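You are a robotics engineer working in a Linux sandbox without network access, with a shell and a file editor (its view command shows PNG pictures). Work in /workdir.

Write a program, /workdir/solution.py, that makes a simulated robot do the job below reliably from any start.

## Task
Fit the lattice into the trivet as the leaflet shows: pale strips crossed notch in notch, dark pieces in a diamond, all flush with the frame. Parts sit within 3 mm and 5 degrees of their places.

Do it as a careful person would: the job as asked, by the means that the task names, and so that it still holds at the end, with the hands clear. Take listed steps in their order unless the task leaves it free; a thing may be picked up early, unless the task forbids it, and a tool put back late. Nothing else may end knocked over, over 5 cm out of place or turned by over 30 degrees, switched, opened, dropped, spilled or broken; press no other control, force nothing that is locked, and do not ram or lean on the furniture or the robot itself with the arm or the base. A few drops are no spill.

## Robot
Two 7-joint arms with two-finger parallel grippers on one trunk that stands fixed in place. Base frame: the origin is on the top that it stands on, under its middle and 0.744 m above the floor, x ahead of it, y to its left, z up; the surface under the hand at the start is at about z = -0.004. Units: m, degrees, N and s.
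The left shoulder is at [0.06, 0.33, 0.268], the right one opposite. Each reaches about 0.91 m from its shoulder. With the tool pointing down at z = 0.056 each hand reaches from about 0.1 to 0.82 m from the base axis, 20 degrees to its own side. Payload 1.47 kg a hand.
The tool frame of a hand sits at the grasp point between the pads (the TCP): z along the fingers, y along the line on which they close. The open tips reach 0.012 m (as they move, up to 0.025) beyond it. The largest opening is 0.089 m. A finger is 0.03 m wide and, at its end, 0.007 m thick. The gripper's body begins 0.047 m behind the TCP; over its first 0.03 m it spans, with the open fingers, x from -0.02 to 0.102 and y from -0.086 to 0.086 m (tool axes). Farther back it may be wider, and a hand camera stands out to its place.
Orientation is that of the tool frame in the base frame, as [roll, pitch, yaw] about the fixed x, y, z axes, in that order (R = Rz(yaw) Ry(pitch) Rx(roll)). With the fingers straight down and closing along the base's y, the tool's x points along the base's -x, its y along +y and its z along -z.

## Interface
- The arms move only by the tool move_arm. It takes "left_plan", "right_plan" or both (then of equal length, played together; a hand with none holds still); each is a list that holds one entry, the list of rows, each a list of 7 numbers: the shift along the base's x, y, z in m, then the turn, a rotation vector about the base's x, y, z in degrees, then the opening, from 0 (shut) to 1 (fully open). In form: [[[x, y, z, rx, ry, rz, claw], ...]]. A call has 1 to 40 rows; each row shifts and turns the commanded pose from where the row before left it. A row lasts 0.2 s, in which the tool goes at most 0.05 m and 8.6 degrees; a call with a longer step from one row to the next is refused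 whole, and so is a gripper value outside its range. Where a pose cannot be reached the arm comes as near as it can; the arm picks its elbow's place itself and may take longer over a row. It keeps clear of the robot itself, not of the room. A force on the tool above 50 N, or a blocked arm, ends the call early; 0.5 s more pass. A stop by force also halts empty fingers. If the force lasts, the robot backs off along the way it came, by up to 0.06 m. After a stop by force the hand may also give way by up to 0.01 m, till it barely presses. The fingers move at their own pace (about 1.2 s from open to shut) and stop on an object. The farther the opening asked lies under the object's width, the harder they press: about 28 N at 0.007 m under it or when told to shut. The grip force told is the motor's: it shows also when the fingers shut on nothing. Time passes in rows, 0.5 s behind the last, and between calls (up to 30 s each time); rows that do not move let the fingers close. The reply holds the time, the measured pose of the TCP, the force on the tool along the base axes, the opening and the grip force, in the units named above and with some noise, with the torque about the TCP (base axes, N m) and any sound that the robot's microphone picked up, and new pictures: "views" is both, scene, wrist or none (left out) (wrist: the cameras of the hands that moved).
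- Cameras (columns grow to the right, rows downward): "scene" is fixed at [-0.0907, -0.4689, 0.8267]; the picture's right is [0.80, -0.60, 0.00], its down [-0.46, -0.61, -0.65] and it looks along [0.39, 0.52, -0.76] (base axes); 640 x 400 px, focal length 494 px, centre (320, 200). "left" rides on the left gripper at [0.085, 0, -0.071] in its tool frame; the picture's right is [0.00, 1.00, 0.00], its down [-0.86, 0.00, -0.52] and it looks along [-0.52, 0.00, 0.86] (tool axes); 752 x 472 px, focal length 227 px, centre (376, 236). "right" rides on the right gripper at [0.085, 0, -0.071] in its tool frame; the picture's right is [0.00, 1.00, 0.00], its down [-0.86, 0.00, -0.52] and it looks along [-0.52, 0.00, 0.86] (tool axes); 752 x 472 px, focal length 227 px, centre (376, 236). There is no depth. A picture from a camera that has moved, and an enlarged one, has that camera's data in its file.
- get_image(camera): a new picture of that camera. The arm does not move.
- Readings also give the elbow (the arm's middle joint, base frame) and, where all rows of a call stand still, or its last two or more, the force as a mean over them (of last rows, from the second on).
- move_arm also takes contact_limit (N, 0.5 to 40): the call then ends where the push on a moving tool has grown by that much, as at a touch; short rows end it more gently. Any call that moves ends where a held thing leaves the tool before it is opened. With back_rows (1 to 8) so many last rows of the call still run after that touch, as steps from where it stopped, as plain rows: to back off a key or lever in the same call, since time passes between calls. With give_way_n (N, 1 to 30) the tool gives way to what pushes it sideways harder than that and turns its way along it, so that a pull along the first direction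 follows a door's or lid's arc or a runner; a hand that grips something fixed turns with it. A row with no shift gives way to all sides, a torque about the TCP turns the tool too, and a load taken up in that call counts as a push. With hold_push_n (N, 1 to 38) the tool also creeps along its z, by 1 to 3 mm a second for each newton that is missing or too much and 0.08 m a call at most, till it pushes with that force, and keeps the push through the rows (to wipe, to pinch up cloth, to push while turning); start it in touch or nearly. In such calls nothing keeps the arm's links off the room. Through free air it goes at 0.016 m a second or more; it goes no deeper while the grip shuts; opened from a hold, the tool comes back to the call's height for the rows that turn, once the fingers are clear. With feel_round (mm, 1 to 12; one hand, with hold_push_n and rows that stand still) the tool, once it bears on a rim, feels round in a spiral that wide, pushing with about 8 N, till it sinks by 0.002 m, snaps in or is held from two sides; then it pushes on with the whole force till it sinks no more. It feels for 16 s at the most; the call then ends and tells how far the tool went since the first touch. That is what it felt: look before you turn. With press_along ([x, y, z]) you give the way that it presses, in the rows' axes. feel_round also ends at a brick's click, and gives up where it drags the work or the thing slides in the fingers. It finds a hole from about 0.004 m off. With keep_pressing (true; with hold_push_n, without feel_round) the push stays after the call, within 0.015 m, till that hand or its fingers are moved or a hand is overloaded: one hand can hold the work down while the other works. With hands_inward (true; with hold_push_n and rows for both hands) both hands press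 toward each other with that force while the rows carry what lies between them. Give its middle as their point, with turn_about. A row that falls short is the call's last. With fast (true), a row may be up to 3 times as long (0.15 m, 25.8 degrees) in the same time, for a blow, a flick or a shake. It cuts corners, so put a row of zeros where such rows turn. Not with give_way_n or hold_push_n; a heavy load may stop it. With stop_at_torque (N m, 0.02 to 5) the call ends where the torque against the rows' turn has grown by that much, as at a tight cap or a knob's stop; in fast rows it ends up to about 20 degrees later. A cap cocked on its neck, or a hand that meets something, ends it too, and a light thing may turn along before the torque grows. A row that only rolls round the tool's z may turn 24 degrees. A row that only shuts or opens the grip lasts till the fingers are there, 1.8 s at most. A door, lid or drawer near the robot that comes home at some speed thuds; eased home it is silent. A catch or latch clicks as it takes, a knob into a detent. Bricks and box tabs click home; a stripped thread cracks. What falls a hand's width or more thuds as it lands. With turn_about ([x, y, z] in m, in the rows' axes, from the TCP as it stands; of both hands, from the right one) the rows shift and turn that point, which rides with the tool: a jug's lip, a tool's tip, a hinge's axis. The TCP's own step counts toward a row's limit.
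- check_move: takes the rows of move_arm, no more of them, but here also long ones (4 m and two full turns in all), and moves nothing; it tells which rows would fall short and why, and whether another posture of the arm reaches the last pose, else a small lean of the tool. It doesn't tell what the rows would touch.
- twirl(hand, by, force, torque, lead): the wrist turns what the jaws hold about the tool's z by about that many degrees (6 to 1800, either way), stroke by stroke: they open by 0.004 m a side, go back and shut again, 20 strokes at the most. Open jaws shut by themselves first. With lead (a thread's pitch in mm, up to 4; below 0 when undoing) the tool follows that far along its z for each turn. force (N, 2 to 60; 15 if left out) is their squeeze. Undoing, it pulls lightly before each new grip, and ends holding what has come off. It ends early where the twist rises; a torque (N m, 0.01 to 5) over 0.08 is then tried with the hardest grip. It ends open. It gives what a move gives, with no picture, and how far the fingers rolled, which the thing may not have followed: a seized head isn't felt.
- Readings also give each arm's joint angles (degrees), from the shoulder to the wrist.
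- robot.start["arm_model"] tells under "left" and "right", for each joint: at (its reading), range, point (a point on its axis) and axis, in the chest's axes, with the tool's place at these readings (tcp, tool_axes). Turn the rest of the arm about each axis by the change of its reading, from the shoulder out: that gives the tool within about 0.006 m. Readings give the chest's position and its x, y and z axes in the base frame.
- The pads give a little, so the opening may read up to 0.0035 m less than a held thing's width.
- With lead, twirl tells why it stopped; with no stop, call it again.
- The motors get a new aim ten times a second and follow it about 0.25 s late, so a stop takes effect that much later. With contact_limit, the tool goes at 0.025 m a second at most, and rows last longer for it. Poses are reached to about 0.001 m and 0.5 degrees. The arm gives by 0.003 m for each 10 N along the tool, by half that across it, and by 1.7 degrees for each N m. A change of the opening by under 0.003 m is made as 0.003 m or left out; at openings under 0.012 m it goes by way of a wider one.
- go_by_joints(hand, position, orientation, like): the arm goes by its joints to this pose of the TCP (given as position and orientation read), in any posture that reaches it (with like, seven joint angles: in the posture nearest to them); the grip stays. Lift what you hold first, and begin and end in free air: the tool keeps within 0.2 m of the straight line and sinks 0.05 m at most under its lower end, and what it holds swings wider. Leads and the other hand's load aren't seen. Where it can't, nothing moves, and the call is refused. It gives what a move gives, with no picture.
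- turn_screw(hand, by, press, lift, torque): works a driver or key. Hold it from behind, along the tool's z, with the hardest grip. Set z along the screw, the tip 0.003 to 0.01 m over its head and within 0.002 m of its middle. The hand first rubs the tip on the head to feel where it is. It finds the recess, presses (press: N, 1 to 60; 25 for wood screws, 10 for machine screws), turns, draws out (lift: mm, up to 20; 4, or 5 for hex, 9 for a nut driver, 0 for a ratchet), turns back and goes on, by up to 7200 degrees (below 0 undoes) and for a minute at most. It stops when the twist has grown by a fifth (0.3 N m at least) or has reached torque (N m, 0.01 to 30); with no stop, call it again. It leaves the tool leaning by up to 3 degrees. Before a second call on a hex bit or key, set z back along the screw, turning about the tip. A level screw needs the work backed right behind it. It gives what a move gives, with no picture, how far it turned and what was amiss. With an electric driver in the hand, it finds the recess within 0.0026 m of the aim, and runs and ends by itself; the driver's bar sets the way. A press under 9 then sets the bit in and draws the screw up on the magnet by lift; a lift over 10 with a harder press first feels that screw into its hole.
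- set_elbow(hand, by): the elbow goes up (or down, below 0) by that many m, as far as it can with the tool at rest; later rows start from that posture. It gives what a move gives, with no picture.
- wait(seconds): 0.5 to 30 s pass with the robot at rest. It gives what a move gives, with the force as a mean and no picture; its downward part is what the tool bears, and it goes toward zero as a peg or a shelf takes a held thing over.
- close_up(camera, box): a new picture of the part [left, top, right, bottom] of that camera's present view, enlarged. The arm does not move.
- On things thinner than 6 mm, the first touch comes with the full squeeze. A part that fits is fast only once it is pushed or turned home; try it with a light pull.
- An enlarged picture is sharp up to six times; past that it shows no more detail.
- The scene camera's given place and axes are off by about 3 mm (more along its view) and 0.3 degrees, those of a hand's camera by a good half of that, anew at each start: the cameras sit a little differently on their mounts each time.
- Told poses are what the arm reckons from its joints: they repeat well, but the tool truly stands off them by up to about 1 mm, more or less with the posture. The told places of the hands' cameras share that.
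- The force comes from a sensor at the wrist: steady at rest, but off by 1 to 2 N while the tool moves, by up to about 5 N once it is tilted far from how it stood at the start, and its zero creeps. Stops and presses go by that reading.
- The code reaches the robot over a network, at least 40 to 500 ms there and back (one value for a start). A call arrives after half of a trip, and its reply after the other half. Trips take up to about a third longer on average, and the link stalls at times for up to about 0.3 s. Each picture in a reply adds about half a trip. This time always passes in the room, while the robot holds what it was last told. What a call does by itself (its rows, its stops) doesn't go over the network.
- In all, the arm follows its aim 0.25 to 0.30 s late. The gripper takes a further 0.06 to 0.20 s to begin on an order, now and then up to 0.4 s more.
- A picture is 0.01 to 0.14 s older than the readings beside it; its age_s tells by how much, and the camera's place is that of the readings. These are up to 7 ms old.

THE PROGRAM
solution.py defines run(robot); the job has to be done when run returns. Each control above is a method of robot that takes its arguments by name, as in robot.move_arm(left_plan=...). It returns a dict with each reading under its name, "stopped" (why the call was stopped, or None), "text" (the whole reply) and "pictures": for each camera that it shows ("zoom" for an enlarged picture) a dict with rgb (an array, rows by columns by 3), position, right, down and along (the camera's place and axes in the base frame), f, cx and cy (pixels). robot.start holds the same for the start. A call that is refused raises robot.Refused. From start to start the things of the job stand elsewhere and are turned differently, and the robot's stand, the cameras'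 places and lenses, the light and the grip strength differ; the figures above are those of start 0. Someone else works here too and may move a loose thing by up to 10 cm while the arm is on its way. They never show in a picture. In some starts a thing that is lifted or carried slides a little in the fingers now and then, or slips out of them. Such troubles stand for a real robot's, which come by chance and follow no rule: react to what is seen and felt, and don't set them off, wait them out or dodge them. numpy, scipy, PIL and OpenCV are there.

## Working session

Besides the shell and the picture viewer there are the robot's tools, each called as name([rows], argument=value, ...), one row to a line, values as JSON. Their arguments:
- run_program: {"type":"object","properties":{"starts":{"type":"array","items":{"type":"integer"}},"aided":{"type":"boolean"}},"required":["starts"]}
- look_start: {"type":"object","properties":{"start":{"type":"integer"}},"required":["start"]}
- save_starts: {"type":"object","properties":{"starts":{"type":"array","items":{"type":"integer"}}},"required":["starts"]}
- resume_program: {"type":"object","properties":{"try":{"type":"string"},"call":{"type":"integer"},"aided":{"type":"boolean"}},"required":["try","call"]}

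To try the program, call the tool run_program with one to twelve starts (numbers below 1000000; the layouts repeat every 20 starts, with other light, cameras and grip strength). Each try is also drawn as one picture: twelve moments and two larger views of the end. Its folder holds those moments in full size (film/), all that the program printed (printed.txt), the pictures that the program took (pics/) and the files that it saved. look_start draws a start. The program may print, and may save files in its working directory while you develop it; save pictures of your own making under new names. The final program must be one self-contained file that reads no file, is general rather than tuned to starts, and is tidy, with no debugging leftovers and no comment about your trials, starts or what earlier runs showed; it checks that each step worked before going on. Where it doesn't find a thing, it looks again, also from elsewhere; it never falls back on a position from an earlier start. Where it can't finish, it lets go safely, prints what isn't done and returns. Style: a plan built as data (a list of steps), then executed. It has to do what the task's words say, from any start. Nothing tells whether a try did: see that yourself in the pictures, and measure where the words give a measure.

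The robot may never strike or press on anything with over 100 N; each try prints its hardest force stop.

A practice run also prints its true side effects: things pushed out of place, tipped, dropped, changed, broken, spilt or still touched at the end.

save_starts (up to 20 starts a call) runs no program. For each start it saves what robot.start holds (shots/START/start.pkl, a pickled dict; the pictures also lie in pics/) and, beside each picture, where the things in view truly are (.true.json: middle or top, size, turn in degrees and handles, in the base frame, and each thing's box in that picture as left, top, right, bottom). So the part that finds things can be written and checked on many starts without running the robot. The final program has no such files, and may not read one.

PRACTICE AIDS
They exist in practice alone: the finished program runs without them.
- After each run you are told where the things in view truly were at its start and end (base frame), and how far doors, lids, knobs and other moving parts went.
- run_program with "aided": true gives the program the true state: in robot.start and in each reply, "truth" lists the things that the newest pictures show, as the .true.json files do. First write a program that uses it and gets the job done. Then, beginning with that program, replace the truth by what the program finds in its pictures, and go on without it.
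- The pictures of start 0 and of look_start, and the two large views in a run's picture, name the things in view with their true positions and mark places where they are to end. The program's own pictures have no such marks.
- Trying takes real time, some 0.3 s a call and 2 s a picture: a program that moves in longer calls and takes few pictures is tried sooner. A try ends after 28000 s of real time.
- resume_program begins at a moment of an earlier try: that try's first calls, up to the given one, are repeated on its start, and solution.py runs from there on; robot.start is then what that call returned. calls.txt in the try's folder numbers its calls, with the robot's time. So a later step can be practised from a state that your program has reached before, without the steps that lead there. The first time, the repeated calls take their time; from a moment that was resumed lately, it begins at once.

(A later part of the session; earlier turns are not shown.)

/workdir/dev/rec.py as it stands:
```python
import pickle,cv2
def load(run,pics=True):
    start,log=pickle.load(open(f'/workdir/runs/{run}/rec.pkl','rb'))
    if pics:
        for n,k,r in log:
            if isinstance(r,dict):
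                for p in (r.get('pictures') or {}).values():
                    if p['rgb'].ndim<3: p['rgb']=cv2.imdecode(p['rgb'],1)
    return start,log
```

```bash
cd /workdir && cat src/d_hand.py src/c_xstray.py src/zdev.py
```

```text
# ---------------------------------------------------------------- a hand

class Dropped(Failed):
    """The part has left the fingers."""


class Hand:
    """One arm with its gripper and camera.

    aim is the pose that was last commanded, load the part in the fingers (its pose in the
    tool's axes), and frame the trivet's pose as this arm reckons it.
    """

    def __init__(self, robot, side):
        self.robot, self.side = robot, side
        self.sign = 1 if side == "left" else -1
        self.readings = robot.start
        self.aim = self.measured
        self.opening = self.width
        self.load = None
        picture = robot.start["pictures"][side]
        axes = camera_axes(picture) @ CAMERA_AXES.T
        self.told_camera = axes.T @ (picture["position"] - self.aim[:3, 3])
        self.mount = pose(CAMERA_AXES, self.told_camera)
        self.gains = np.ones(3, np.float32)
        self.frame = None
        self.parked = False

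    def reading(self, name):
        return np.array(self.readings[f"{self.side}_{name}"], float)

    @property
    def measured(self):
        axes = Rotation.from_euler("xyz", self.reading("orientation"), degrees=True).as_matrix()
        return pose(axes, self.reading("position"))

    @property
    def width(self):
        return float(self.reading("grip_width"))

    def wrist_angle(self, tool):
        """Roughly the last joint's angle at a pose; at +-180 the camera faces the shoulder."""
        x, y, _ = self.from_shoulder(tool[:3, 3])
        return self.sign * (lean_and_yaw(tool[:3, :3])[1] - math.degrees(math.atan2(y, x))) % 360 - 180

    def from_shoulder(self, point):
        """The level way from the arm's own base to a point."""
        return np.array([point[0] - SHOULDER[0], point[1] - self.sign * SHOULDER[1], 0])

    def strain(self, tool):
        """A cost that rises as the wrist nears its limit or the camera nears the arm's own base."""
        wrist = abs(self.wrist_angle(tool))
        gap = np.linalg.norm(self.from_shoulder(carry(tool, (0.1, 0, -0.08))))
        return wrist / 200 + max(0, wrist - 140) + max(0, 0.16 - gap) / MM

    def within_reach(self, tool):
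        """The pose, leaned outward about the fingertips where the elbow could not fold far enough."""
        way = self.from_shoulder(tool[:3, 3])
        lean = math.degrees(max(0, INNER_REACH - np.linalg.norm(way)) / WRIST_TO_TIP)
        return about(carry(tool, (0, 0, TIP)), np.cross(UP, way) / np.linalg.norm(way) * lean) @ tool

    def yaw_change(self, goal):
        """The turn about the vertical toward a pose, taken the way that the wrist can go."""
        change = lean_and_yaw(goal[:3, :3])[1] - lean_and_yaw(self.aim[:3, :3])[1]
        if np.linalg.norm(turn_of(between(self.aim, goal)[:3, :3])) < 20:
            return (change + 180) % 360 - 180
        wanted = self.sign * (self.wrist_angle(goal) - self.reading("joint angles")[6])
        return change + 360 * round((wanted - change) / 360)

    def play(self, rows, **limits):
        """Sends rows; returns whether all of them ran."""
        self.parked = False
        for first in range(0, len(rows), 40):
            plan = [[*map(float, row), self.opening / MAX_OPENING] for row in rows[first:first + 40]]
            self.readings = self.robot.move_arm(**{f"{self.side}_plan": [plan]}, **limits)
            stopped = self.readings["stopped"]
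            if stopped:
                self.aim = self.measured
            if self.load and self.width < THICK * MM / 2:
                self.load = None
                raise Dropped("the part slipped out of the fingers")
            if stopped:
                return False
        return True

    def glide(self, goal, pace=0.035, **limits):
        """Moves on a straight line, by at most pace a row; returns whether it arrived."""
        lean, yaw = lean_and_yaw(self.aim[:3, :3])
        tilt, swing = lean_and_yaw(goal[:3, :3])[0] - lean, self.yaw_change(goal)
        way = goal[:3, 3] - self.aim[:3, 3]
        count = math.ceil(max(np.linalg.norm(way) / pace, (abs(swing) + np.linalg.norm(tilt)) / 8, 1))
        shares = np.linspace(0, 1, count + 1)
        if count > 3 and not limits:
            shares = np.interp(np.arange(count + 3), [0, 1, 2, count, count + 1, count + 2],
                               np.array([0, 0.3, 1, count - 1, count - 0.3, count]) / count)
        axes = [turn(lean + tilt * s) @ turn(UP * (yaw + swing * s)) @ DOWNWARD for s in shares]
        rows = [[*way * share, *turn_of(b @ a.T)] for share, a, b in zip(np.diff(shares), axes, axes[1:])]
        start, self.aim = self.aim, goal.copy()
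        arrived = self.play(rows, **limits)
        if not arrived and "as much as was asked" in self.readings["stopped"]:
            share = (self.measured - start)[:3, 3] @ way / (way @ way)
            self.aim = pose(goal[:3, :3], start[:3, 3] + way * share)
        return arrived

    def error(self, goal):
        """How far the measured pose is from a goal, in m and degrees."""
        off = between(goal, self.measured)
        return np.linalg.norm(off[:3, 3]), np.linalg.norm(turn_of(off[:3, :3]))

    def go(self, goal, pace=0.035):
        """Moves through free air and makes sure of having arrived; after a stop it only goes on upward."""
        for _ in range(2):
            self.glide(goal, pace)
            distance, angle = self.error(goal)
            if distance < 2.5 * MM and angle < 1.5:
                self.aim = goal @ nudge(step_of(between(goal, self.measured)) / 5)
                return
            self.aim = self.measured
            if self.readings["stopped"] and goal[2, 3] - self.aim[2, 3] < 0.9 * distance:
                break
        raise Failed(f"the {self.side} hand did not get where it should")

    def feel(self, goal, force, pace=0.002):
        """Moves slowly till it meets that force; returns whether the way was free."""
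        free = self.glide(goal, pace, contact_limit=force)
        if free and "out of reach" in self.readings["text"]:
            self.aim = self.measured
            raise Failed(f"the {self.side} hand does not reach that far")
        return free

    def wiggle_down(self, depth, radius=2 * MM, turns=3):
        """Sinks by the depth, the second half of it in a widening spiral."""
        shares = np.linspace(0, 1, 8 * turns + 1)
        angles = 2 * math.pi * turns * shares
        spiral = np.column_stack([radius * shares * np.cos(angles), radius * shares * np.sin(angles),
                                  -depth * (1 + shares) / 2])
        path = np.vstack([(0, 0, 0), spiral, (0, 0, -depth)])
        self.aim = shift(z=-depth) @ self.aim
        self.play([[*row, 0, 0, 0] for row in np.diff(path, axis=0)])

    def set_opening(self, opening):
        self.opening = opening
        self.play([[0] * 6])

    def let_go(self, opening):
        self.load = None
        self.set_opening(opening)

    def view(self, middle=(376, 236), zoom=1.0):
        half = np.array([376, 236]) / zoom
        middle = np.clip(middle, half, [752, 472] - half)
        corners = [float(value) for value in (*(middle - half), *(middle + half))]
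        return View(self.robot.close_up(camera=self.side, box=corners)["pictures"]["zoom"], self)

    def view_of(self, points, margin=10):
        """The closest picture that holds these points of the base frame."""
        local = carry(np.linalg.inv(self.measured @ self.mount), points)
        lens = self.robot.start["pictures"][self.side]
        pixels = local[:, :2] / np.maximum(local[:, 2:], 0.01) * lens["f"] + [lens["cx"], lens["cy"]]
        low, high = pixels.min(0).clip(0) - margin, pixels.max(0).clip(None, [752, 472]) + margin
        return self.view((low + high) / 2, float(np.clip(([752, 472] / (high - low)).min(), 1.05, 6)))



# ---------------------------------------------------------------- parts that have fallen

SURFACES = ("table", "board", "wall", "rim", "floor", "strip", "piece")
BINS = 40


def square(half, *heights):
    return box((-half, half), (-half, half), heights)


def expected_surfaces(kit, frame, view, known):
    """For each pixel, the index of the surface that it would show if only the known parts were there."""
    def covers(points):
        mask = np.zeros(view.free.shape, np.uint8)
        corners = (view.project(carry(frame, points)).clip(-2e4, 2e4) - 0.5) * 8
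        return cv2.fillConvexPoly(mask, cv2.convexHull(corners.astype(np.int32)), 1, shift=3) > 0

    board = box(*(np.linspace(-half, half, 20) * kit.unit for half in BOARD_HALF), (kit.board,))
    inner, outer = FRAME_INNER * kit.unit, FRAME_OUTER * kit.unit
    mouth = covers(square(inner, 0))
    layers = [("board", covers(board[carry(between(view.camera, frame), board)[:, 2] > 0.02])),
              ("wall", covers(square(outer, 0, kit.board))),
              ("rim", covers(square(outer, 0)) & ~mouth),
              ("floor", covers(square(inner, -2 * kit.half_height)) & mouth)]
    for tops, kind in itertools.product((False, True), ("strip", "piece")):
        for lump in (carry(p.place, lump) for p in known if p.kind == kind for lump in kit.solid[kind].lumps):
            layers.append((kind, covers(lump[lump[:, 2] > lump[:, 2].mean()] if tops else lump)))
    surfaces = np.zeros(view.free.shape, np.uint8)
    for name, mask in layers:
        surfaces[mask] = SURFACES.index(name)
    return surfaces


def colour_bins(rgb):
    red, green, blue = np.log(rgb + 8).transpose(2, 0, 1)
    shares = np.array([(green - 2.6) / 3.1, (red - green + 0.4) / 1.25, (green - blue + 0.4) / 1.4])
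    return np.ravel_multi_index((shares * BINS).astype(int), (BINS,) * 3, mode="clip")


def surface_colours(kit, frame, views, known):
    """The log likelihood of each colour on each of the surfaces, as these views show them."""
    counts = np.zeros((len(SURFACES), BINS ** 3))
    for view in views:
        surfaces = expected_surfaces(kit, frame, view, known)
        inner = (cv2.morphologyEx(surfaces, cv2.MORPH_GRADIENT, np.ones((5, 5))) == 0) & (view.free > 0)
        np.add.at(counts, (surfaces[inner], colour_bins(view.rgb)[inner]), 1)
    counts = gaussian_filter(counts.reshape(-1, BINS, BINS, BINS), (0, 1.5, 1, 1)).reshape(counts.shape)
    return np.log(counts / (counts.sum(1, keepdims=True) + 1) + 2e-5).astype(np.float32)


def odds_of(kind, colours, view, surfaces):
    """For each pixel, from -1 to 1, whether it shows such a part rather than what is expected there."""
    likely = colours[:, colour_bins(view.rgb)]
    near = [cv2.dilate((surfaces == index).astype(np.uint8), np.ones((7, 7))) for index in range(len(SURFACES))]
    odds = likely[SURFACES.index(kind)] - np.where(near, likely, -np.inf).max(0)
    return cv2.medianBlur(odds.clip(-1, 1), 5) * view.free


def odds_at(view, odds, points):
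    pixels = view.project(points).astype(np.float32) - 0.5
    return cv2.remap(odds, pixels, None, cv2.INTER_LINEAR, borderMode=cv2.BORDER_CONSTANT)


def bar_axes(bars):
    """The axes of bars that are given as x, y, z, roll, pitch and yaw."""
    return Rotation.from_euler("xyz", bars[..., 3:], degrees=True).as_matrix()


def bar_scores(frame, odds, half, bars):
    """The odds summed over each bar's silhouettes; a bar that is clearly seen edge-on gets about 1."""
    along = np.linspace(-0.98, 0.98, 16)
    samples = np.vstack([box(along, (-1, 1), (-0.85, 0, 0.85)), box(along, (0,), (-1, 1))])
    axes = frame[:3, :3] @ bar_axes(bars)
    middles = carry(frame, bars[:, :3])
    points = middles[:, None] + samples * half @ axes.transpose(0, 2, 1)
    total = 0
    for view in odds:
        sight = np.einsum("nij,ni->nj", axes, view.camera[:3, 3] - middles)
        facing = (sight @ np.trunc(samples).T / np.linalg.norm(sight, axis=1, keepdims=True)).clip(0)
        total += (odds_at(view, odds[view], points) * facing).sum(1)
    return total / len(along) / len(odds)


def bar_through(kit, frame, odds, kind, seeds):
    """The part that best covers the odds, bred from bars through pairs of seed points."""
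    half = np.array([kit.half_length[kind], kit.half_thick, kit.half_height])
    chance = np.random.default_rng(0)
    a, b = chance.choice(seeds, (2, 1500))
    yaws = np.degrees(np.arctan2(b[:, 1] - a[:, 1], b[:, 0] - a[:, 0]))
    bars = np.column_stack([(a + b) / 2, chance.uniform(0, 180, len(a)), chance.normal(0, 0.5 / half[0], len(a)), yaws])
    scatter = np.array([MM, MM, MM, 6, 0.06 / half[0], 0.06 / half[0]])
    for size in np.geomspace(4, 0.3, 15):
        best = bars[np.argsort(-bar_scores(frame, odds, half, bars))[:40]]
        bars = np.vstack([best, best.repeat(15, 0) + chance.normal(0, size * scatter, (600, 6))])
    return Part(kind, pose(bar_axes(best[0]), best[0, :3]), bar_scores(frame, odds, half, best[:1])[0], fallen=True)


def fallen_part(kit, frame, views, known, kind):
    """A part of that kind besides the known ones, wherever and however it lies; None if none shows."""
    def odds_in(near, colours):
        return {view: odds_of(kind, colours, view, expected_surfaces(kit, frame, view, known)) for view in near}

    odds = odds_in(views, surface_colours(kit, frame, views, known))
    grid = Grid(np.eye(4), np.array(BOARD_HALF) * kit.unit + 0.02, 0.004)
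    cells = np.vstack([grid.points(z) for z in np.arange(kit.board - 0.006, 0.02, 0.0045)])
    votes = sum(odds_at(view, odds[view], carry(frame, cells)) for view in views)
    votes += cv2.blur(votes.clip(0), (3, 3))
    finds = []
    for _ in range(4):
        around = np.linalg.norm(cells - cells.reshape(-1, 3)[votes.argmax()], axis=2) < 2 * kit.half_length[kind]
        seeds = cells[around][np.argsort(-votes[around])[:60]]
        near = best_views(views, carry(frame, seeds), 5)
        finds.append((bar_through(kit, frame, {view: odds[view] for view in near}, kind, seeds), near))
        votes[around] = -np.inf
    part, near = max(finds, key=lambda find: find[0].support)
    print('fallen', kind, [round(f[0].support, 2) for f in finds])
    if part.support < 0.3:
        return None
    odds = odds_in(near, surface_colours(kit, frame, near, [*known, part]))
    part = bar_through(kit, frame, odds, kind, kit.spine(part))
    fits = [locate(near, kit.solid[kind], frame @ part.place @ spin(x=roll), [2, 2, 2, 15, 4, 4], (3, 2, 2, 1.5, 1, 1),
                   slack=0.5) for roll in (-20, 0, 20, 160, 180, 200)]
    part.place = between(frame, max(fits, key=lambda entry: entry[1].support)[0])
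    return part

import pickle as _pickle, builtins as _b, time as _time, traceback as _tb
class _Recorder:
    def __init__(self, robot):
        self._robot, self.start, self.Refused, self.log = robot, robot.start, robot.Refused, []
    def __getattr__(self, name):
        def call(**kw):
            try:
                reply = getattr(self._robot, name)(**kw)
            except self.Refused as e:
                self.log.append((name, kw, ('refused', str(e)))); print('REFUSED', name, e); raise
            self.log.append((name, kw, reply))
            if reply.get('stopped') and 'as much as was asked' not in reply['stopped']: print('STOPPED', reply['stopped'])
            return reply
        return call
def debug_truth(hand, held):
    things = hand.robot.log[-1][2].get('truth')
    if things:
        W = hand.measured @ held
        o = min(things, key=lambda o: np.linalg.norm(W[:3, 3] - o['centre']))
        print('  truth-held', (hand.measured[:3, :3].T @ (o['centre'] - W[:3, 3]) * 1e3).round(1), 'tilt', o['tilt'], round((o['foot_top_z'][1] - o['foot_top_z'][0]) * 1e3), 'mine', round(math.degrees(math.acos(abs(W[2, 2]))), 1))
_run = run
def run(robot):
    rec = _Recorder(robot); out = open('out.txt', 'w'); cases = []
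    globals()['print'] = lambda *a, **k: _b.print(f'[{len(rec.log)}]', *a, file=out, flush=True)
    init = View.__init__
    def new_init(self, picture, hand):
        init(self, picture, hand); self.index = len(rec.log) - 1; self.width = hand.width
    View.__init__ = new_init
    def plain(a):
        if isinstance(a, View): return ('view', a.index, a.width, a.hand.side)
        if isinstance(a, Hand): return ('hand', a.side)
        if isinstance(a, Job): return ('job', [plain(p) for p in a.parts], [s.name for s in a.done])
        if isinstance(a, Kit): return ('kit',)
        if isinstance(a, Part): return ('part', a.kind, a.place.copy(), a.support)
        if isinstance(a, Step): return ('step', a.name)
        if isinstance(a, list): return [plain(x) for x in a]
        return a if isinstance(a, (np.ndarray, str, float, int, tuple, type(None))) else None
    jobs = []
    job_init = Job.__init__
    def new_job(self, robot): job_init(self, robot); jobs.append(self)
    Job.__init__ = new_job
    def wrap(owner, name):
        old = getattr(owner, name, None) if owner else globals().get(name)
        if old is None: return
        def new(*a):
            j = jobs[0]
            cases.append((name, len(rec.log), [plain(x) for x in a], j.kit.unit, {h.side: (h.frame, h.mount, h.told_camera, h.gains) for h in (j.left, j.right)}))
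            return old(*a)
        setattr(owner, name, new) if owner else globals().__setitem__(name, new)
    for name in ('held_pose', 'parts_on_board', 'frame_pose', 'closer_fit', 'parts_astray', 'part_astray', 'seen_in_seat'): wrap(None, name)
    for name in ('measure_held', 'measure_frame'): wrap(Job, name)
    try:
        _run(rec)
    except BaseException:
        print(_tb.format_exc()); raise
    finally:
        for _, _, reply in rec.log:
            for picture in (reply.get('pictures') or {}).values() if isinstance(reply, dict) else ():
                picture['rgb'] = cv2.imencode('.png', picture['rgb'])[1]
        _pickle.dump((rec.start, rec.log), open('rec.pkl', 'wb')); _pickle.dump(cases, open('cases.pkl', 'wb')); out.close()
```

```bash
cd /workdir && cat src/c_vision.py src/c_world.py
```

```text
# ---------------------------------------------------------------- pictures

BRIGHTER = np.array([0.5, 0.7, 0.0])
AGAINST_BOARD = {"strip": np.array([0.6, 0.4, -0.9]), "piece": np.array([0.9, 0.0, -1.15])}


def warmth(colours):
    return (colours[..., 0] - colours[..., 2]) / (colours[..., 0] + colours[..., 2] + 10)


def camera_axes(picture):
    told = np.column_stack([picture[name] for name in ("right", "down", "along")])
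    return Rotation.from_matrix(told).as_matrix()


class View:
    """A picture of a hand's camera, with the pose that the tool had."""

    def __init__(self, picture, hand):
        axes = camera_axes(picture) @ CAMERA_AXES.T
        self.tool = pose(axes, picture["position"] - axes @ hand.told_camera)
        self.hand = hand
        self.focal = picture["f"]
        self.centre = np.array([picture["cx"], picture["cy"]])
        self.rgb = cv2.GaussianBlur(picture["rgb"].astype(np.float32), (0, 0), 0.8) * hand.gains
        self.free = np.ones(self.rgb.shape[:2], np.uint8)
        for lump in gripper_lumps(hand.width):
            local = carry(np.linalg.inv(hand.mount), lump)
            corners = self.pixels(local).clip(-2e4, 2e4).astype(np.int32)
            cv2.fillConvexPoly(self.free, cv2.convexHull(corners), 0)

    @property
    def camera(self):
        return self.tool @ self.hand.mount

    def pixels(self, local):
        return local[..., :2] / np.maximum(local[..., 2:], 0.005) * self.focal + self.centre

    def project(self, points):
        return self.pixels(carry(np.linalg.inv(self.camera), points))

    def colours(self, pixels):
        where = (pixels - 0.5).astype(np.float32)
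        return cv2.remap(self.rgb, where, None, cv2.INTER_LINEAR, borderMode=cv2.BORDER_REPLICATE)

    def shows(self, pixels):
        """Which pixels lie in the picture and beside the gripper."""
        size = np.array(self.free.shape[::-1])
        index = pixels.clip(0, size - 1).astype(int)
        inside = ((pixels > 2) & (pixels < size - 2)).all(-1)
        return inside & (self.free[index[..., 1], index[..., 0]] > 0)


@dataclass
class Fit:
    """Fitted parameters, with the model's edge points in view and which of them matched."""
    step: np.ndarray
    points: np.ndarray
    matched: np.ndarray

    @property
    def support(self):
        return self.matched.sum() / max(len(self.matched), 25)

    def support_at_ends(self, half_length):
        """The support at the worse of a bar's ends; an end out of sight counts as fair."""
        ends = [self.matched[side * self.points[:, 0] > half_length - 4 * MM] for side in (-1, 1)]
        return min((end.sum() + 2.4) / (len(end) + 4) for end in ends)


def visible_edges(view, shape, placed, contrast, hidden):
    """A shape's edge points in a view, with their pixels, outward normals there and depths."""
    eye = np.linalg.inv(placed)[:3, 3]
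    points, along, outward = shape.edges(eye, contrast is not None)
    local = carry(placed, points)
    pixels = view.pixels(local)
    tangent = view.pixels(carry(placed, points + along * 1e-4)) - pixels
    normal = tangent[:, ::-1] * [1, -1] / (np.linalg.norm(tangent, axis=1, keepdims=True) + 1e-12)
    away = view.pixels(carry(placed, points + outward * 1e-4)) - pixels
    normal *= np.where((normal * away).sum(1, keepdims=True) < 0, -1, 1)
    keep = view.shows(pixels)
    if hidden is not None:
        keep[keep] = ~hidden(carry(view.camera, local[keep]), view.camera[:3, 3])
    return points[keep], pixels[keep], normal[keep], local[keep, 2]


def match_edges(view, shape, placed, reach, contrast, hidden):
    """Looks across each model edge for an edge in the picture.

    Returns the model points, the normals of the planes of sight through the edges that
    were found, and which points found one. With a contrast, only a change of colour
    in that sense counts.
    """
    points, pixels, normal, depth = visible_edges(view, shape, placed, contrast, hidden)
    if len(points) == 0:
        return points, points, np.zeros(0, bool)
    span = np.maximum(reach * view.focal / depth, 2.0)[:, None]
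    limit = math.ceil(span.max()) + 1
    steps = np.arange(-limit, limit + 0.1, 0.5)
    profiles = view.colours(pixels[:, None] + normal[:, None] * steps[:, None])
    change = (profiles[:, :-4] - profiles[:, 4:]) / (profiles.mean((1, 2), keepdims=True) + 40)
    strength = np.linalg.norm(change, axis=2) if contrast is None else change @ contrast
    left, middle, right = strength[:, :-2], strength[:, 1:-1], strength[:, 2:]
    steps = steps[3:-3]
    peaks = (middle >= left) & (middle > right) & (middle > 0.035) & (np.abs(steps) <= span)
    merit = np.where(peaks, np.sqrt(np.abs(middle)) * np.exp(-(steps / span) ** 2), 0)
    pick = np.arange(len(points)), merit.argmax(1)
    bend = np.minimum(left[pick] - 2 * middle[pick] + right[pick], -1e-6)
    offset = steps[pick[1]] + (0.25 * (left[pick] - right[pick]) / bend).clip(-0.25, 0.25)
    found = pixels + normal * offset[:, None] - view.centre
    planes = np.column_stack([normal, -(normal * found).sum(1) / view.focal])
    return points, planes / np.linalg.norm(planes, axis=1, keepdims=True), merit[pick] > 0


def align(views, shape, place, spread, reaches, contrast=None, hidden=None, start=None):
    """Fits parameters so that the shape's edges fall on those of the views.

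    place(step, view) is the shape's pose in that view's camera. The parameters are
    expected within their spread of zero, and edges are sought within each reach (mm) in turn.
    """
    spread = np.maximum(spread, 1e-4)
    step = np.zeros(len(spread)) if start is None else np.array(start, float)
    for reach in reaches:
        matches = [match_edges(view, shape, place(step, view), reach * MM, contrast, hidden) for view in views]

        def misses(trial):
            return np.concatenate([(carry(place(trial, view), points[found]) * planes[found]).sum(1)
                                   for view, (points, planes, found) in zip(views, matches)]) / MM

        noise = max(reach / 3, 0.2)
        slopes = np.column_stack([(misses(step + 0.01 * e) - misses(step)) / 0.01 for e in np.eye(len(step))])
        for _ in range(4):
            miss = misses(step)
            weighted = slopes.T / (noise ** 2 + miss ** 2) / 2
            step = step - np.linalg.solve(weighted @ slopes + np.diag(spread ** -2),
                                          weighted @ miss + step / spread ** 2)
    matched = np.concatenate([found for _, _, found in matches])
    matched[matched] = np.abs(misses(step)) < 0.6 * reaches[-1]
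    return Fit(step, np.vstack([points for points, _, _ in matches]), matched)


def locate(views, shape, guess, spread, reaches, contrast=None, hidden=None, slack=0.0):
    """Refines a shape's pose in the base frame; each camera may be off sideways by the slack (mm)."""
    offsets = {view: 6 + 2 * index for index, view in enumerate(views)} if slack else {}

    def place(step, view):
        offset = step[offsets[view]:][:2] if slack else (0, 0)
        return between(view.camera, shift(offset[0] * MM, offset[1] * MM) @ guess @ nudge(step))

    fit = align(views, shape, place, [*spread, *[slack] * 2 * len(offsets)], reaches, contrast, hidden)
    return guess @ nudge(fit.step), fit


class Grid:
    """Square cells on a level plane, onto which views are laid."""

    def __init__(self, origin, half, cell):
        self.origin, self.cell = origin, cell
        self.xs, self.ys = (np.arange(-size, size, cell) for size in half)

    def points(self, z=0.0):
        xs, ys = np.meshgrid(self.xs, self.ys, indexing="ij")
        return carry(self.origin, np.stack([xs, ys, np.full_like(xs, z)], -1))

    def pose_at(self, index, yaw, z=0.0):
        return self.origin @ shift(self.xs[index[0]], self.ys[index[1]], z) @ spin(z=yaw)

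    def ruler(self, radius, yaw):
        """Distances along and across a direction for a square patch of cells."""
        count = math.ceil(radius / self.cell)
        xs, ys = np.mgrid[-count:count + 1, -count:count + 1] * self.cell
        cos, sin = math.cos(math.radians(yaw)), math.sin(math.radians(yaw))
        return np.abs(xs * cos + ys * sin), np.abs(ys * cos - xs * sin)


def correlate(image, weights):
    return cv2.filter2D(image.astype(np.float32), -1, weights.astype(np.float32), borderType=cv2.BORDER_CONSTANT)


def spot_frame(view):
    """A first guess of the frame: a wooden square with blue all round it."""
    grid = Grid(shift(0.38, 0, FRAME_HEIGHT * MM), (0.33, 0.45), 0.003)
    pixels = view.project(grid.points())
    wood = ((warmth(view.colours(pixels)) - 0.05) / 0.15).clip(0, 1)
    wood = np.where(view.shows(pixels), wood, 0.5)
    best = (-np.inf, None)
    for yaw in range(-45, 45, 3):
        ring = np.maximum(*grid.ruler(0.21, yaw)) / (FRAME_OUTER * MM)
        inside, around = (ring > 0.7) & (ring < 1), (ring > 1) & (ring < 1.3)
        score = correlate(wood, inside / inside.sum() - around / around.sum())
        index = np.unravel_index(score.argmax(), score.shape)
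        best = max(best, (score[index], grid.pose_at(index, yaw)), key=lambda entry: entry[0])
    return best[1]


# ---------------------------------------------------------------- the kit and its loose parts

PALE = 1.25
BOARD_TINT = np.array([0.92, 1.0, 1.05], np.float32)


@dataclass(eq=False)
class Part:
    """A strip or a piece; its pose is in the frame's axes, or in the tool's while it is held."""
    kind: str
    place: np.ndarray
    support: float = 1.0
    fallen: bool = False

    @property
    def upright(self):
        return abs(self.place[2, 2]) > 0.8


class Kit:
    """The models of the kit's parts at the size that was measured."""

    def __init__(self, unit):
        self.unit = unit
        self.rim = Rim(unit)
        self.walls = frame_points(unit)
        self.solid = {"strip": strip_solid(unit), "piece": piece_solid(unit)}
        self.half_length = {"strip": STRIP_LENGTH / 2 * unit, "piece": PIECE_LENGTH / 2 * unit}
        self.half_height = HEIGHT / 2 * unit
        self.half_thick = THICK / 2 * unit
        self.board = -FRAME_HEIGHT * unit

    def before_board(self, points, eye):
        """Which points (in the frame's axes) are seen against the bare board."""
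        flat = points.reshape(-1, 3)
        rays = flat - eye

        def landing(z):
            return np.abs(eye + rays * ((z - eye[2]) / rays[:, 2:]))[:, :2] / self.unit

        clear = (landing(self.board) < np.array(BOARD_HALF) - 2).all(1)
        for z in np.linspace(self.board, 0, 4):
            clear &= landing(z).max(1) > FRAME_OUTER + 1.5
        return clear.reshape(points.shape[:-1])

    def spine(self, part):
        half = self.half_length[part.kind] - self.half_thick
        return carry(part.place, np.outer(np.linspace(-half, half, round(half / MM)), [1, 0, 0]))

    def overlaps(self, part, others):
        """Whether a part claims the same room as one of the others."""
        for other in others:
            inside = np.abs(carry(np.linalg.inv(other.place), self.spine(part)))
            room = np.array([self.half_length[other.kind], self.half_thick, self.half_height]) + 3 * MM
            if (inside < room).all(1).mean() > 0.3:
                return True
        return False


def off_board(kit, frame):
    """A test for points of the base frame that an eye does not see against the bare board."""
    to_frame = np.linalg.inv(frame)
    return lambda points, eye: ~kit.before_board(carry(to_frame, points), carry(to_frame, eye))


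def board_colour(kit, frame, views):
    points = Grid(np.eye(4), np.array(BOARD_HALF) * kit.unit, 0.012).points(kit.board)
    colours = []
    for view in views:
        pixels = view.project(carry(frame, points))
        usable = view.shows(pixels) & kit.before_board(points, between(frame, view.camera)[:3, 3])
        colours.append(view.colours(pixels)[usable])
    colours = np.vstack(colours)
    return np.median(colours[warmth(colours) <= np.median(warmth(colours))], axis=0)


def wood_on_board(kit, frame, views, grid, height):
    """Per cell, whether all views that could see the board through it see wood instead."""
    points = grid.points(kit.board + height)
    wood = np.full(points.shape[:2], np.nan)
    for view in views:
        pixels = view.project(carry(frame, points))
        usable = view.shows(pixels) & kit.before_board(points, between(frame, view.camera)[:3, 3])
        if usable.sum() > 500:
            warm = warmth(view.colours(pixels))
            share = ((warm - np.percentile(warm[usable], 35) - 0.07) / 0.12).clip(0, 1)
            wood = np.fmin(wood, np.where(usable, share, np.nan))
    return wood


def bar_peaks(grid, wood, half_length, half_width):
    """Scores, cells and directions at which a bar of that size stands out, best first."""
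    known, wood = np.isfinite(wood), np.nan_to_num(wood)
    best, best_yaw = np.zeros(wood.shape), np.zeros(wood.shape)
    for yaw in np.arange(0, 180, 0.15 / half_length):
        along, across = grid.ruler(half_length + 0.015, yaw)
        core = (along < half_length - 2 * MM) & (across < half_width - MM)
        sides = (along < half_length) & (np.abs(across - half_width - 4.5 * MM) < 2 * MM)
        ends = (np.abs(along - half_length - 5 * MM) < 3 * MM) & (across < half_width)
        filled = correlate(wood, core / core.sum()) / correlate(known, core / core.sum()).clip(0.6)
        score = filled - correlate(wood, 0.55 * sides / sides.sum() + 0.25 * ends / ends.sum())
        best_yaw[score > best] = yaw
        best = np.maximum(best, score)
    peaks = map(tuple, np.argwhere((best > 0.45) & (best >= cv2.dilate(best, np.ones((7, 7))))))
    return sorted(((best[index], index, best_yaw[index]) for index in peaks), reverse=True)


def outline_fit(kit, frame, views, part, reaches, slack=0.0):
    """The part after fitting its outline against the board."""
    spread = [3, 3, 0.2, 0.1, 0.5, 4] if part.upright else [3, 1, 3, 1, 4, 2]
    found, fit = locate(views, kit.solid[part.kind], frame @ part.place, spread, reaches,
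                        AGAINST_BOARD[part.kind], off_board(kit, frame), slack)
    support = min(fit.support, fit.support_at_ends(kit.half_length[part.kind]) + 0.15)
    return Part(part.kind, between(frame, found), support)


def best_views(views, points, count=3):
    """The views that show most of the points, from nearest by."""
    def merit(view):
        return view.shows(view.project(points)).mean() / np.linalg.norm(points.mean(0) - view.camera[:3, 3])

    return sorted(views, key=merit, reverse=True)[:count]


def paleness(kit, frame, views, part):
    """How bright the part's top is against the board."""
    top = kit.spine(part) + UP * (kit.half_height if part.upright else kit.half_thick)
    ratios = []
    for view in views:
        pixels = view.project(carry(frame, top))
        ratios += list(view.colours(pixels[None])[0, view.shows(pixels), 1] / board_colour(kit, frame, [view])[1])
    return np.median(ratios) if ratios else np.nan


def with_notches_right(kit, frame, views, strip):
    """The strip's pose, turned over if its notches are on the other edge."""
    def gaps(side):
        points = box((-PITCH, 0, PITCH), (0,), (side * (HEIGHT / 2 - 1.5),))[:, None] + box((0, -9, 9), (0,), (0,))
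        changes = []
        for view in views:
            pixels = view.project(carry(frame @ strip.place, points * kit.unit))
            colours = view.colours(pixels)
            change = np.linalg.norm(colours[:, 1:] - colours[:, :1], axis=2).min(1) / colours[:, 1:].mean((1, 2))
            changes += list(change[view.shows(pixels).all(1)])
        return np.median(changes) if changes else 0.0

    if strip.upright:
        top = np.sign(strip.place[2, 2])
        right = (gaps(top) > 0.15) == (top > 0)
    else:
        right = gaps(1) > gaps(-1)
    return strip if right else Part("strip", strip.place @ spin(x=180), strip.support)


def parts_on_board(kit, frame, views, middle, half):
    """The strips and pieces that the views show on the board, within a rectangle."""
    grid = Grid(shift(*middle), half, 1.5 * MM)
    stances = [(kit.half_thick, kit.half_height, np.eye(4)), (kit.half_height, kit.half_thick, spin(x=90))]
    woods = [wood_on_board(kit, frame, views, grid, 1.6 * half_height) for _, half_height, _ in stances]
    parts = []
    for kind in ("strip", "piece"):
        candidates = []
        for wood, (half_width, half_height, stance) in zip(woods, stances):
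            for score, index, yaw in bar_peaks(grid, wood, kit.half_length[kind], half_width)[:30]:
                part = Part(kind, grid.pose_at(index, yaw, kit.board + half_height + MM) @ stance)
                sure = parts + [other for _, other in candidates if other.support > 0.85]
                near = best_views(views, carry(frame, kit.spine(part)))
                if kit.overlaps(part, sure) or (paleness(kit, frame, near, part) > PALE) != (kind == "strip"):
                    continue
                if kind == "strip":
                    part = with_notches_right(kit, frame, near, outline_fit(kit, frame, near, part, (5, 4, 3), 0.7))
                part = outline_fit(kit, frame, near, part, (5, 4, 3, 2, 2), 0.7)
                candidates.append((part.support + score / 2, part))
        for _, part in sorted(candidates, key=lambda candidate: -candidate[0]):
            on_board = (np.abs(part.place[:2, 3]) < np.array(BOARD_HALF) * kit.unit - 4 * MM).all()
            if part.support > 0.65 and on_board and not kit.overlaps(part, parts):
                parts.append(part)
    return parts


def held_pose(kit, view, kind, held):
    """The pose of a held part in the tool's axes, from its outline against the board."""
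    hand, pinch = view.hand, shift(z=TIP - 0.004)
    spread = [0.5 if kind == "strip" else 0.15, 0.4, 2, 0, 0.1, 0.3]

    def moved(step):
        return pinch @ nudge(step) @ between(pinch, held)

    fit = align([view], kit.solid[kind], lambda step, _: between(hand.mount, moved(step)),
                spread, (3, 2, 1.5, 1, 0.7), AGAINST_BOARD[kind], off_board(kit, hand.frame))
    print('held', fit.step.round(2), round(fit.support, 2), round(fit.support_at_ends(kit.half_length[kind]), 2), len(fit.matched))
    return moved(fit.step)
```

```bash
cd /workdir && ls dev runs | head -120; cat dev/x_drop.py dev/build.py dev/ed.py dev/t_stray.py dev/stray_cases.py dev/sum.py
```

```text
dev:
ba.py
brief.py
build.py
calls.py
cases.py
ed.py
lib0.py
lint.py
mont.py
rec.py
replay.py
sol.py
sol023.py
stray_cases.py
sum.py
t_held.py
t_ins.py
t_low.py
t_one.py
t_parts.py
t_slide.py
t_stray.py
t_survey.py
t_tilt.py
truth.py
x_drop.py
x_spike.py

runs:
002_start0
003_start0
004_start0
006_start0
007_start0
007_start10
007_start4
008_start0
009_start1
009_start4
010_start0
011_start0
011_start1
011_start2
011_start3
012_start3
013_start1
013_start12
013_start2
013_start3
013_start4
013_start5
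014_start1
015_start1
016_start1
017_start21
017_start22
017_start24
017_start25
017_start32
017_start36
018_start1
018_start32
019_start1
020_start1
021_start22
021_start26
021_start27
021_start28
021_start29
021_start30
021_start31
021_start33
021_start34
021_start35
022_start26
022_start28
023_start22
023_start27
023_start28
023_start29
023_start30
023_start31
023_start33
023_start34
023_start35
023_start37
023_start38
023_start39
024_start22
024_start26
024_start27
024_start34
024_start39

def parts_astray(job, hand, views): pass
def run(robot):
    job = Job(robot)
    job.park(job.left); job.park(job.right)
    for hand in (job.right, job.left):
        job.park(job.other(hand)); job.calibrate(hand); job.survey(hand)
    rng = np.random.default_rng(int(abs(robot.start['left_position'][0] * 1e4) + abs(robot.start['right_position'][1]) * 1e8))
    plan = make_plan()
    y = job.left.frame[1, 3]
    k = 1 if y < -0.075 else 4 if y < -0.05 else 9 if y > 0.06 else 6
    for step in plan[:k]:
        print('=====', step.name); job.fit(step)
    parts_astray(job, job.busy, job.look_round(job.busy, (0, 0), 0.13))
    for n, step in enumerate(plan[k:k + 5]):
        try:
            part, grip = min(((p, job.best_grip(job.nearer_hand(p), p, step)) for p in job.parts if p.kind == step.kind), key=lambda q: q[1].cost)
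            hand = job.nearer_hand(part); job.park(job.other(hand)); job.pick(hand, part, grip)
            side = n == 1
            spot = pointing_down((rng.uniform(-.05, .05), rng.uniform(-.05, .05) + hand.sign * (0.25 if side else 0.03), TRAVEL_HEIGHT + 0.015 * (n > 0)), hand.sign * rng.uniform(70, 190))
            job.travel(hand, shift(z=0.02) @ between(hand.frame, hand.aim)); job.travel(hand, spot)
            hand.load = None; hand.opening = 0.02
            hand.glide(shift(y=-0.08 * hand.sign) @ hand.aim, pace=0.025)
            hand.opening = LOOK_OPENING
            if side: job.survey(hand)
            parts_astray(job, hand, job.look_round(hand, (0, hand.sign * 0.22 * side), 0.13))
        except Failed as e:
            print('TROUBLE', e); job.withdraw()
import glob,sys
dev='final' not in sys.argv
fs=[f for f in sorted(glob.glob('/workdir/src/*.py')) if not f.endswith('zdev.py')]
s=''.join(open(f).read() for f in fs)
open('/workdir/dev/sol.py','w').write(s)
extra=''.join(open(a).read() for a in sys.argv[1:] if a.endswith('.py'))
open('/workdir/solution.py','w').write(s+extra+(open('/workdir/src/zdev.py').read() if dev else ''))
class Ed:
    def __init__(s,name): s.p='/workdir/src/'+name; s.s=open(s.p).read()
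    def __call__(s,a,b):
        assert s.s.count(a)==1,(s.s.count(a),a)
        s.s=s.s.replace(a,b); open(s.p,'w').write(s.s)
    def span(s,a,z,b):
        """replace from a up to (not including) z"""
        assert s.s.count(a)==1,(s.s.count(a),a)
        i=s.s.index(a); j=s.s.index(z,i+1) if z else len(s.s)
        s.s=s.s[:i]+b+s.s[j:]; open(s.p,'w').write(s.s)
import sys,time; sys.path.insert(0,'/workdir/dev')
from stray_cases import *
np.set_printoptions(precision=0,suppress=True)
ims=[]; sol.print=lambda *a:print('    ',a[1],*a[2],end=' ')
def show(T): return '%s %d %d p%d'%(T[:3,3]*1e3,sol.heading(T)%180,np.degrees(np.arccos(T[2,2])),np.degrees(np.arcsin(T[2,0])))
for run in sys.argv[1:]:
    found=[]; old=[]
    for i,(call,kit,frame,views,known,tr) in enumerate(stray_cases(run)):
        new=[t for t in tr if not any(np.linalg.norm(t[1]-o[1])<5 for o in old)]; old=tr
        print(run,i,new)
        for kind in ('strip','piece'):
            t=time.time(); p=sol.fallen_part(kit,frame,views,known+found,kind)
            print('%.2f'%p.support+show(p.place) if p else '','%.1fs'%(time.time()-t))
            if p and new and new[0][0]==kind:
                found.append(p); v=views[1]; im=draw(v,[(kit.solid[kind],frame@p.place,(0,255,0),1)],sol)
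                c=v.project(sol.carry(frame,p.place[:3,3])); s=400 if kind=='strip' else 160
                ims.append(cv2.resize(cv2.getRectSubPix(im,(s,s),tuple(c)),(400,400)))
mont(ims,'/tmp/m.png',4,0.7)
from cases import *
def stray_cases(run):
    """(call, kit, frame, views, survey views, known parts, true strays)"""
    sv=list(cases(run,'parts_on_board')); s,log=load(run,False); prev=[]
    for call,(job,hand,views) in cases(run,'parts_astray'):
        known=job.parts+[sol.Part(s.kind,job.seat(s)) for s in job.done]
        tr={}
        for n,k,r in log[call-8:call]:
            for o in r.get('truth') or []:
                kind=o['name'].split()[-1]
                if kind not in('strip','piece'): continue
                c=sol.carry(np.linalg.inv(hand.frame),o['centre'])
                if not any(p.kind==kind and np.linalg.norm(p.place[:3,3]-c)<0.004 for p in known): tr[tuple(o['centre'])]=(kind,(c*1e3).round(),round((o['yaw']-sol.heading(hand.frame))%180),o['tilt'])
        yield call,job.kit,hand.frame,views,known,list(tr.values())
"""one line per try + troubles"""
import sys,re,glob
for pat in sys.argv[1:]:
  for d in sorted(glob.glob(f'/workdir/runs/{pat}*'),key=lambda d:int(d.split('start')[-1])):
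    try: L=open(d+'/out.txt').read().splitlines()
    except FileNotFoundError: print(d,'no out'); continue
    steps=[l for l in L if '] =====' in l]
    rounds=[l for l in L if '] round' in l]; pr=[l for l in L if 'pressed' in l]
    print('##',d.split('/')[-1],'steps',len(steps),'presses',len(pr),'last',L[-1][:70] if L else '')
    cur=''
    for l in L:
        if '] =====' in l: cur=l.split('===== ')[1]
        if re.search('TROUBLE|REFUSED|Error|not done|NOTE|pick touched',l) or ('STOPPED' in l and 'it sank' not in l) or ('] round' in l and 'sank' not in l): print('   ',cur,'|',l.split('; the commanded')[0][:130])
```

```bash
cd /workdir && python3 dev/sum.py 024 023 && ls runs/024_start34 && cat dev/cases.py dev/mont.py dev/t_survey.py && nproc
```

```text
## 024_start22 steps 6 presses 0 last [303] held [-0.    0.31  0.49 -0.   -0.    0.23] 0.89 0.67 47
## 024_start26 steps 6 presses 0 last 
    upper strip 1 | [128] STOPPED stopped in row 9 (left hand): the held thing left the tool
    upper strip 1 | [128] TROUBLE the part slipped out of the fingers
    upper strip 1 | [154] NOTE missing part
    upper strip 1 | [163] STOPPED stopped in row 1 (left hand): the held thing left the tool
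    upper strip 1 | [163] TROUBLE the part slipped out of the fingers
    upper strip 1 | [189] NOTE missing part
    upper strip 3 | [237] TROUBLE no part for it is in sight
    upper strip 3 | [263] NOTE missing part
    upper strip 3 | [263] TROUBLE no part for it is in sight
    upper strip 3 | [290] NOTE missing part
    upper strip 3 | [290] TROUBLE no part for it is in sight
    upper strip 3 | [317] NOTE missing part
    upper strip 3 | [317] TROUBLE no part for it is in sight
    upper strip 3 | [344] NOTE missing part
    upper strip 3 | [344] TROUBLE no part for it is in sight
## 024_start27 steps 1 presses 0 last [165] TROUBLE the fingers met something on the way down
    lower strip 1 | [159] pick touched 5.1
    lower strip 1 | [159] TROUBLE the fingers met something on the way down
    lower strip 1 | [165] pick touched 6.3
    lower strip 1 | [165] TROUBLE the fingers met something on the way down
## 024_start34 steps 2 presses 0 last 
    lower strip 2 | [84] STOPPED stopped in row 14 (left hand): the held thing left the tool
    lower strip 2 | [84] TROUBLE the part slipped out of the fingers
    lower strip 2 | [110] NOTE missing part
    lower strip 2 | [130] NOTE blocked
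    lower strip 2 | [140] NOTE blocked
    lower strip 2 | [150] NOTE blocked
    lower strip 2 | [160] NOTE blocked
    lower strip 2 | [161] TROUBLE the part does not go into its seat
    lower strip 2 | [196] NOTE missing part
    lower strip 2 | [218] NOTE blocked
    lower strip 2 | [228] NOTE blocked
    lower strip 2 | [238] NOTE blocked
    lower strip 2 | [248] NOTE blocked
    lower strip 2 | [249] TROUBLE the part does not go into its seat
    lower strip 2 | [284] NOTE missing part
    lower strip 2 | [296] STOPPED stopped in row 12 (left hand): the held thing left the tool
    lower strip 2 | [296] TROUBLE the part slipped out of the fingers
    lower strip 2 | [322] NOTE missing part
    lower strip 2 | [358] NOTE blocked
    lower strip 2 | [368] NOTE blocked
    lower strip 2 | [378] NOTE blocked
    lower strip 2 | [388] NOTE blocked
    lower strip 2 | [389] TROUBLE the part does not go into its seat
## 024_start39 steps 4 presses 0 last [255] held [-0.02  0.12  0.72 -0.   -0.    0.13] 1.0 0.91 46
## 023_start22 steps 11 presses 4 last [591] not done: right piece 1 gave up
    right piece 1 | [285] STOPPED stopped in row 1 (right hand): the force on the tool passed its limit at 50 N (the readings are from after the stop)
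    right piece 1 | [285] TROUBLE the right hand did not get where it should
    right piece 1 | [311] NOTE missing part
    right piece 1 | [329] NOTE blocked
    right piece 1 | [335] NOTE blocked
    right piece 1 | [341] NOTE blocked
    right piece 1 | [347] NOTE blocked
    right piece 1 | [348] TROUBLE the part does not go into its seat
    right piece 1 | [382] NOTE missing part
    right piece 1 | [398] NOTE blocked
    right piece 1 | [404] NOTE blocked
    right piece 1 | [410] NOTE blocked
    right piece 1 | [416] NOTE blocked
    right piece 1 | [417] TROUBLE the part does not go into its seat
    right piece 1 | [451] NOTE missing part
    right piece 1 | [468] NOTE blocked
    right piece 1 | [474] NOTE blocked
    right piece 1 | [480] NOTE blocked
    right piece 1 | [486] NOTE blocked
    right piece 1 | [487] TROUBLE the part does not go into its seat
    right piece 1 | [521] NOTE missing part
    right piece 1 | [538] NOTE blocked
    right piece 1 | [544] NOTE blocked
    right piece 1 | [550] NOTE blocked
    right piece 1 | [556] NOTE blocked
    right piece 1 | [557] TROUBLE the part does not go into its seat
    right piece 1 | [591] NOTE missing part
    right piece 1 | [591] not done: right piece 1 gave up
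## 023_start27 steps 14 presses 8 last [393] pressed [-0.1]
    upper strip 1 | [138] NOTE blocked
    upper strip 1 | [148] NOTE blocked
    upper strip 2 | [180] NOTE blocked
    upper strip 2 | [190] NOTE blocked
    upper strip 3 | [222] NOTE blocked
## 023_start28 steps 14 presses 9 last [364] pressed [0.3]
    lower strip 3 | [101] pick touched 2.5
    lower strip 3 | [117] NOTE blocked
## 023_start29 steps 14 presses 8 last [364] pressed [-0.4]
    upper strip 1 | [138] NOTE blocked
    upper strip 1 | [148] NOTE blocked
## 023_start30 steps 14 presses 8 last [364] pressed [-0.4]
    upper strip 1 | [138] NOTE blocked
    upper strip 1 | [148] NOTE blocked
## 023_start31 steps 14 presses 8 last [440] pressed [-0.]
    left piece 1 | [191] STOPPED stopped in row 3 (right hand): the held thing left the tool
    left piece 1 | [191] TROUBLE the part slipped out of the fingers
    right piece 1 | [288] STOPPED stopped in row 3 (right hand): the held thing left the tool
    right piece 1 | [288] TROUBLE the part slipped out of the fingers
    right piece 1 | [310] STOPPED stopped in row 5 (right hand): the held thing left the tool
    right piece 1 | [310] TROUBLE the part slipped out of the fingers
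    right piece 4 | [390] pick touched 8.0
    right piece 4 | [390] TROUBLE the fingers met something on the way down
    right piece 4 | [412] pick touched 0.1
## 023_start33 steps 14 presses 8 last [354] pressed [-0.2]
    upper strip 2 | [160] NOTE blocked
## 023_start34 steps 14 presses 8 last [361] pressed [-0.3]
    upper strip 1 | [138] NOTE blocked
    upper strip 1 | [148] NOTE blocked
## 023_start35 steps 14 presses 8 last [372] pressed [0.1]
    lower strip 2 | [94] NOTE blocked
    upper strip 1 | [148] NOTE blocked
    upper strip 1 | [158] NOTE blocked
## 023_start37 steps 14 presses 8 last [447] pressed [-0.]
    upper strip 1 | [138] NOTE blocked
    upper strip 1 | [148] NOTE blocked
    left piece 1 | [220] NOTE blocked
    left piece 1 | [226] NOTE blocked
    left piece 1 | [232] NOTE blocked
    left piece 1 | [238] NOTE blocked
    left piece 1 | [239] TROUBLE the part does not go into its seat
    right piece 4 | [402] TROUBLE the part is no longer where it was
## 023_start38 steps 14 presses 8 last [442] pressed [-0.5]
    upper strip 1 | [138] NOTE blocked
    upper strip 1 | [148] NOTE blocked
    upper strip 3 | [202] NOTE blocked
    upper strip 3 | [212] NOTE blocked
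    left piece 4 | [292] STOPPED stopped in row 3 (right hand): the held thing left the tool
    left piece 4 | [292] TROUBLE the part slipped out of the fingers
    right piece 1 | [333] STOPPED stopped in row 11 (right hand): the held thing left the tool
    right piece 1 | [333] TROUBLE the part slipped out of the fingers
    right piece 4 | [414] pick touched 0.4
## 023_start39 steps 14 presses 8 last [348] pressed [-0.2]
calls.txt
cases.pkl
film
film.png
out.txt
pics
printed.txt
rec.pkl
solution.py
"""rebuilds the recorded arguments of vision calls: for call, args in cases(run, name)"""
import pickle,sys,types,glob,numpy as np,cv2
sys.path.insert(0,'/workdir/dev')
import sol
from rec import load
from replay import draw
from mont import mont
from truth import truth
def cases(run,name):
    start,log=load(run); kits={}
    steps={s.name:s for s in sol.make_plan()}
    for n,call,args,unit,hands in pickle.load(open(f'/workdir/runs/{run}/cases.pkl','rb')):
        if n!=name: continue
        if unit not in kits: kits[unit]=sol.Kit(unit)
        H={s:types.SimpleNamespace(side=s,sign=1 if s=='left' else -1,frame=f,mount=m,told_camera=t,width=0,gains=g[0] if g else np.ones(3,np.float32)) for s,(f,m,t,*g) in hands.items()}
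        def real(a):
            if isinstance(a,list): return [real(x) for x in a]
            if not isinstance(a,tuple) or not a or not isinstance(a[0],str): return a
            if a[0]=='view':
                H[a[3]].width=a[2]; v=sol.View(log[a[1]][2]['pictures']['zoom'],H[a[3]]); v.raw=log[a[1]][2]['pictures']['zoom']['rgb']; return v
            if a[0]=='hand': return H[a[1]]
            if a[0]=='kit': return kits[unit]
            if a[0]=='part': return sol.Part(*a[1:])
            if a[0]=='step': return steps[a[1]]
            if a[0]=='job':
                j=sol.Job.__new__(sol.Job); j.kit=kits[unit]; j.parts=real(a[1]); j.done=[steps[x] for x in a[2]]; j.left,j.right=H['left'],H['right']; return j
        yield call,[real(a) for a in args]
import sys
from PIL import Image
def mont(fs,out,cols=2,scale=1.0):
    ims=[Image.open(f).convert('RGB') if isinstance(f,str) else Image.fromarray(f) for f in fs]
    w=int(max(i.width for i in ims)*scale); h=int(max(i.height for i in ims)*scale)
    W=Image.new('RGB',(w*cols,h*((len(ims)+cols-1)//cols)))
    for k,i in enumerate(ims): W.paste(i.resize((int(i.width*scale),int(i.height*scale)),Image.LANCZOS),((k%cols)*w,(k//cols)*h))
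    W.save(out)
if __name__=='__main__': mont(sys.argv[4:],sys.argv[1],int(sys.argv[2]),float(sys.argv[3]))
import sys; sys.path.insert(0,'/workdir/dev')
from cases import *
import glob,os
from multiprocessing import Pool
def f(run):
    out=run
    for k,(call,(kit,frame,views,mid,half)) in enumerate(cases(run,'parts_on_board')):
        if k>1: break
        c=sol.board_colour(kit,frame,views); g=sol.BOARD_TINT*c[1]/c
        for v in views: v.rgb=v.rgb*g
        ps=sol.parts_on_board(kit,frame,views,mid,half)
        out+=' | g%.2f,%.2f'%(g[0],g[2])
        for kind in ('strip','piece'):
            v=[sol.paleness(kit,frame,sol.best_views(views,sol.carry(frame,kit.spine(p))),p) for p in ps if p.kind==kind]
            if v: out+=' %d%s %.2f-%.2f sup %.2f'%(len(v),kind[0],min(v),max(v),min(p.support for p in ps if p.kind==kind))
    return out
runs=[os.path.basename(d) for pat in sys.argv[1:] for d in sorted(glob.glob('/workdir/runs/'+pat))]
for o in Pool(6).map(f,runs): print(o)
2
```

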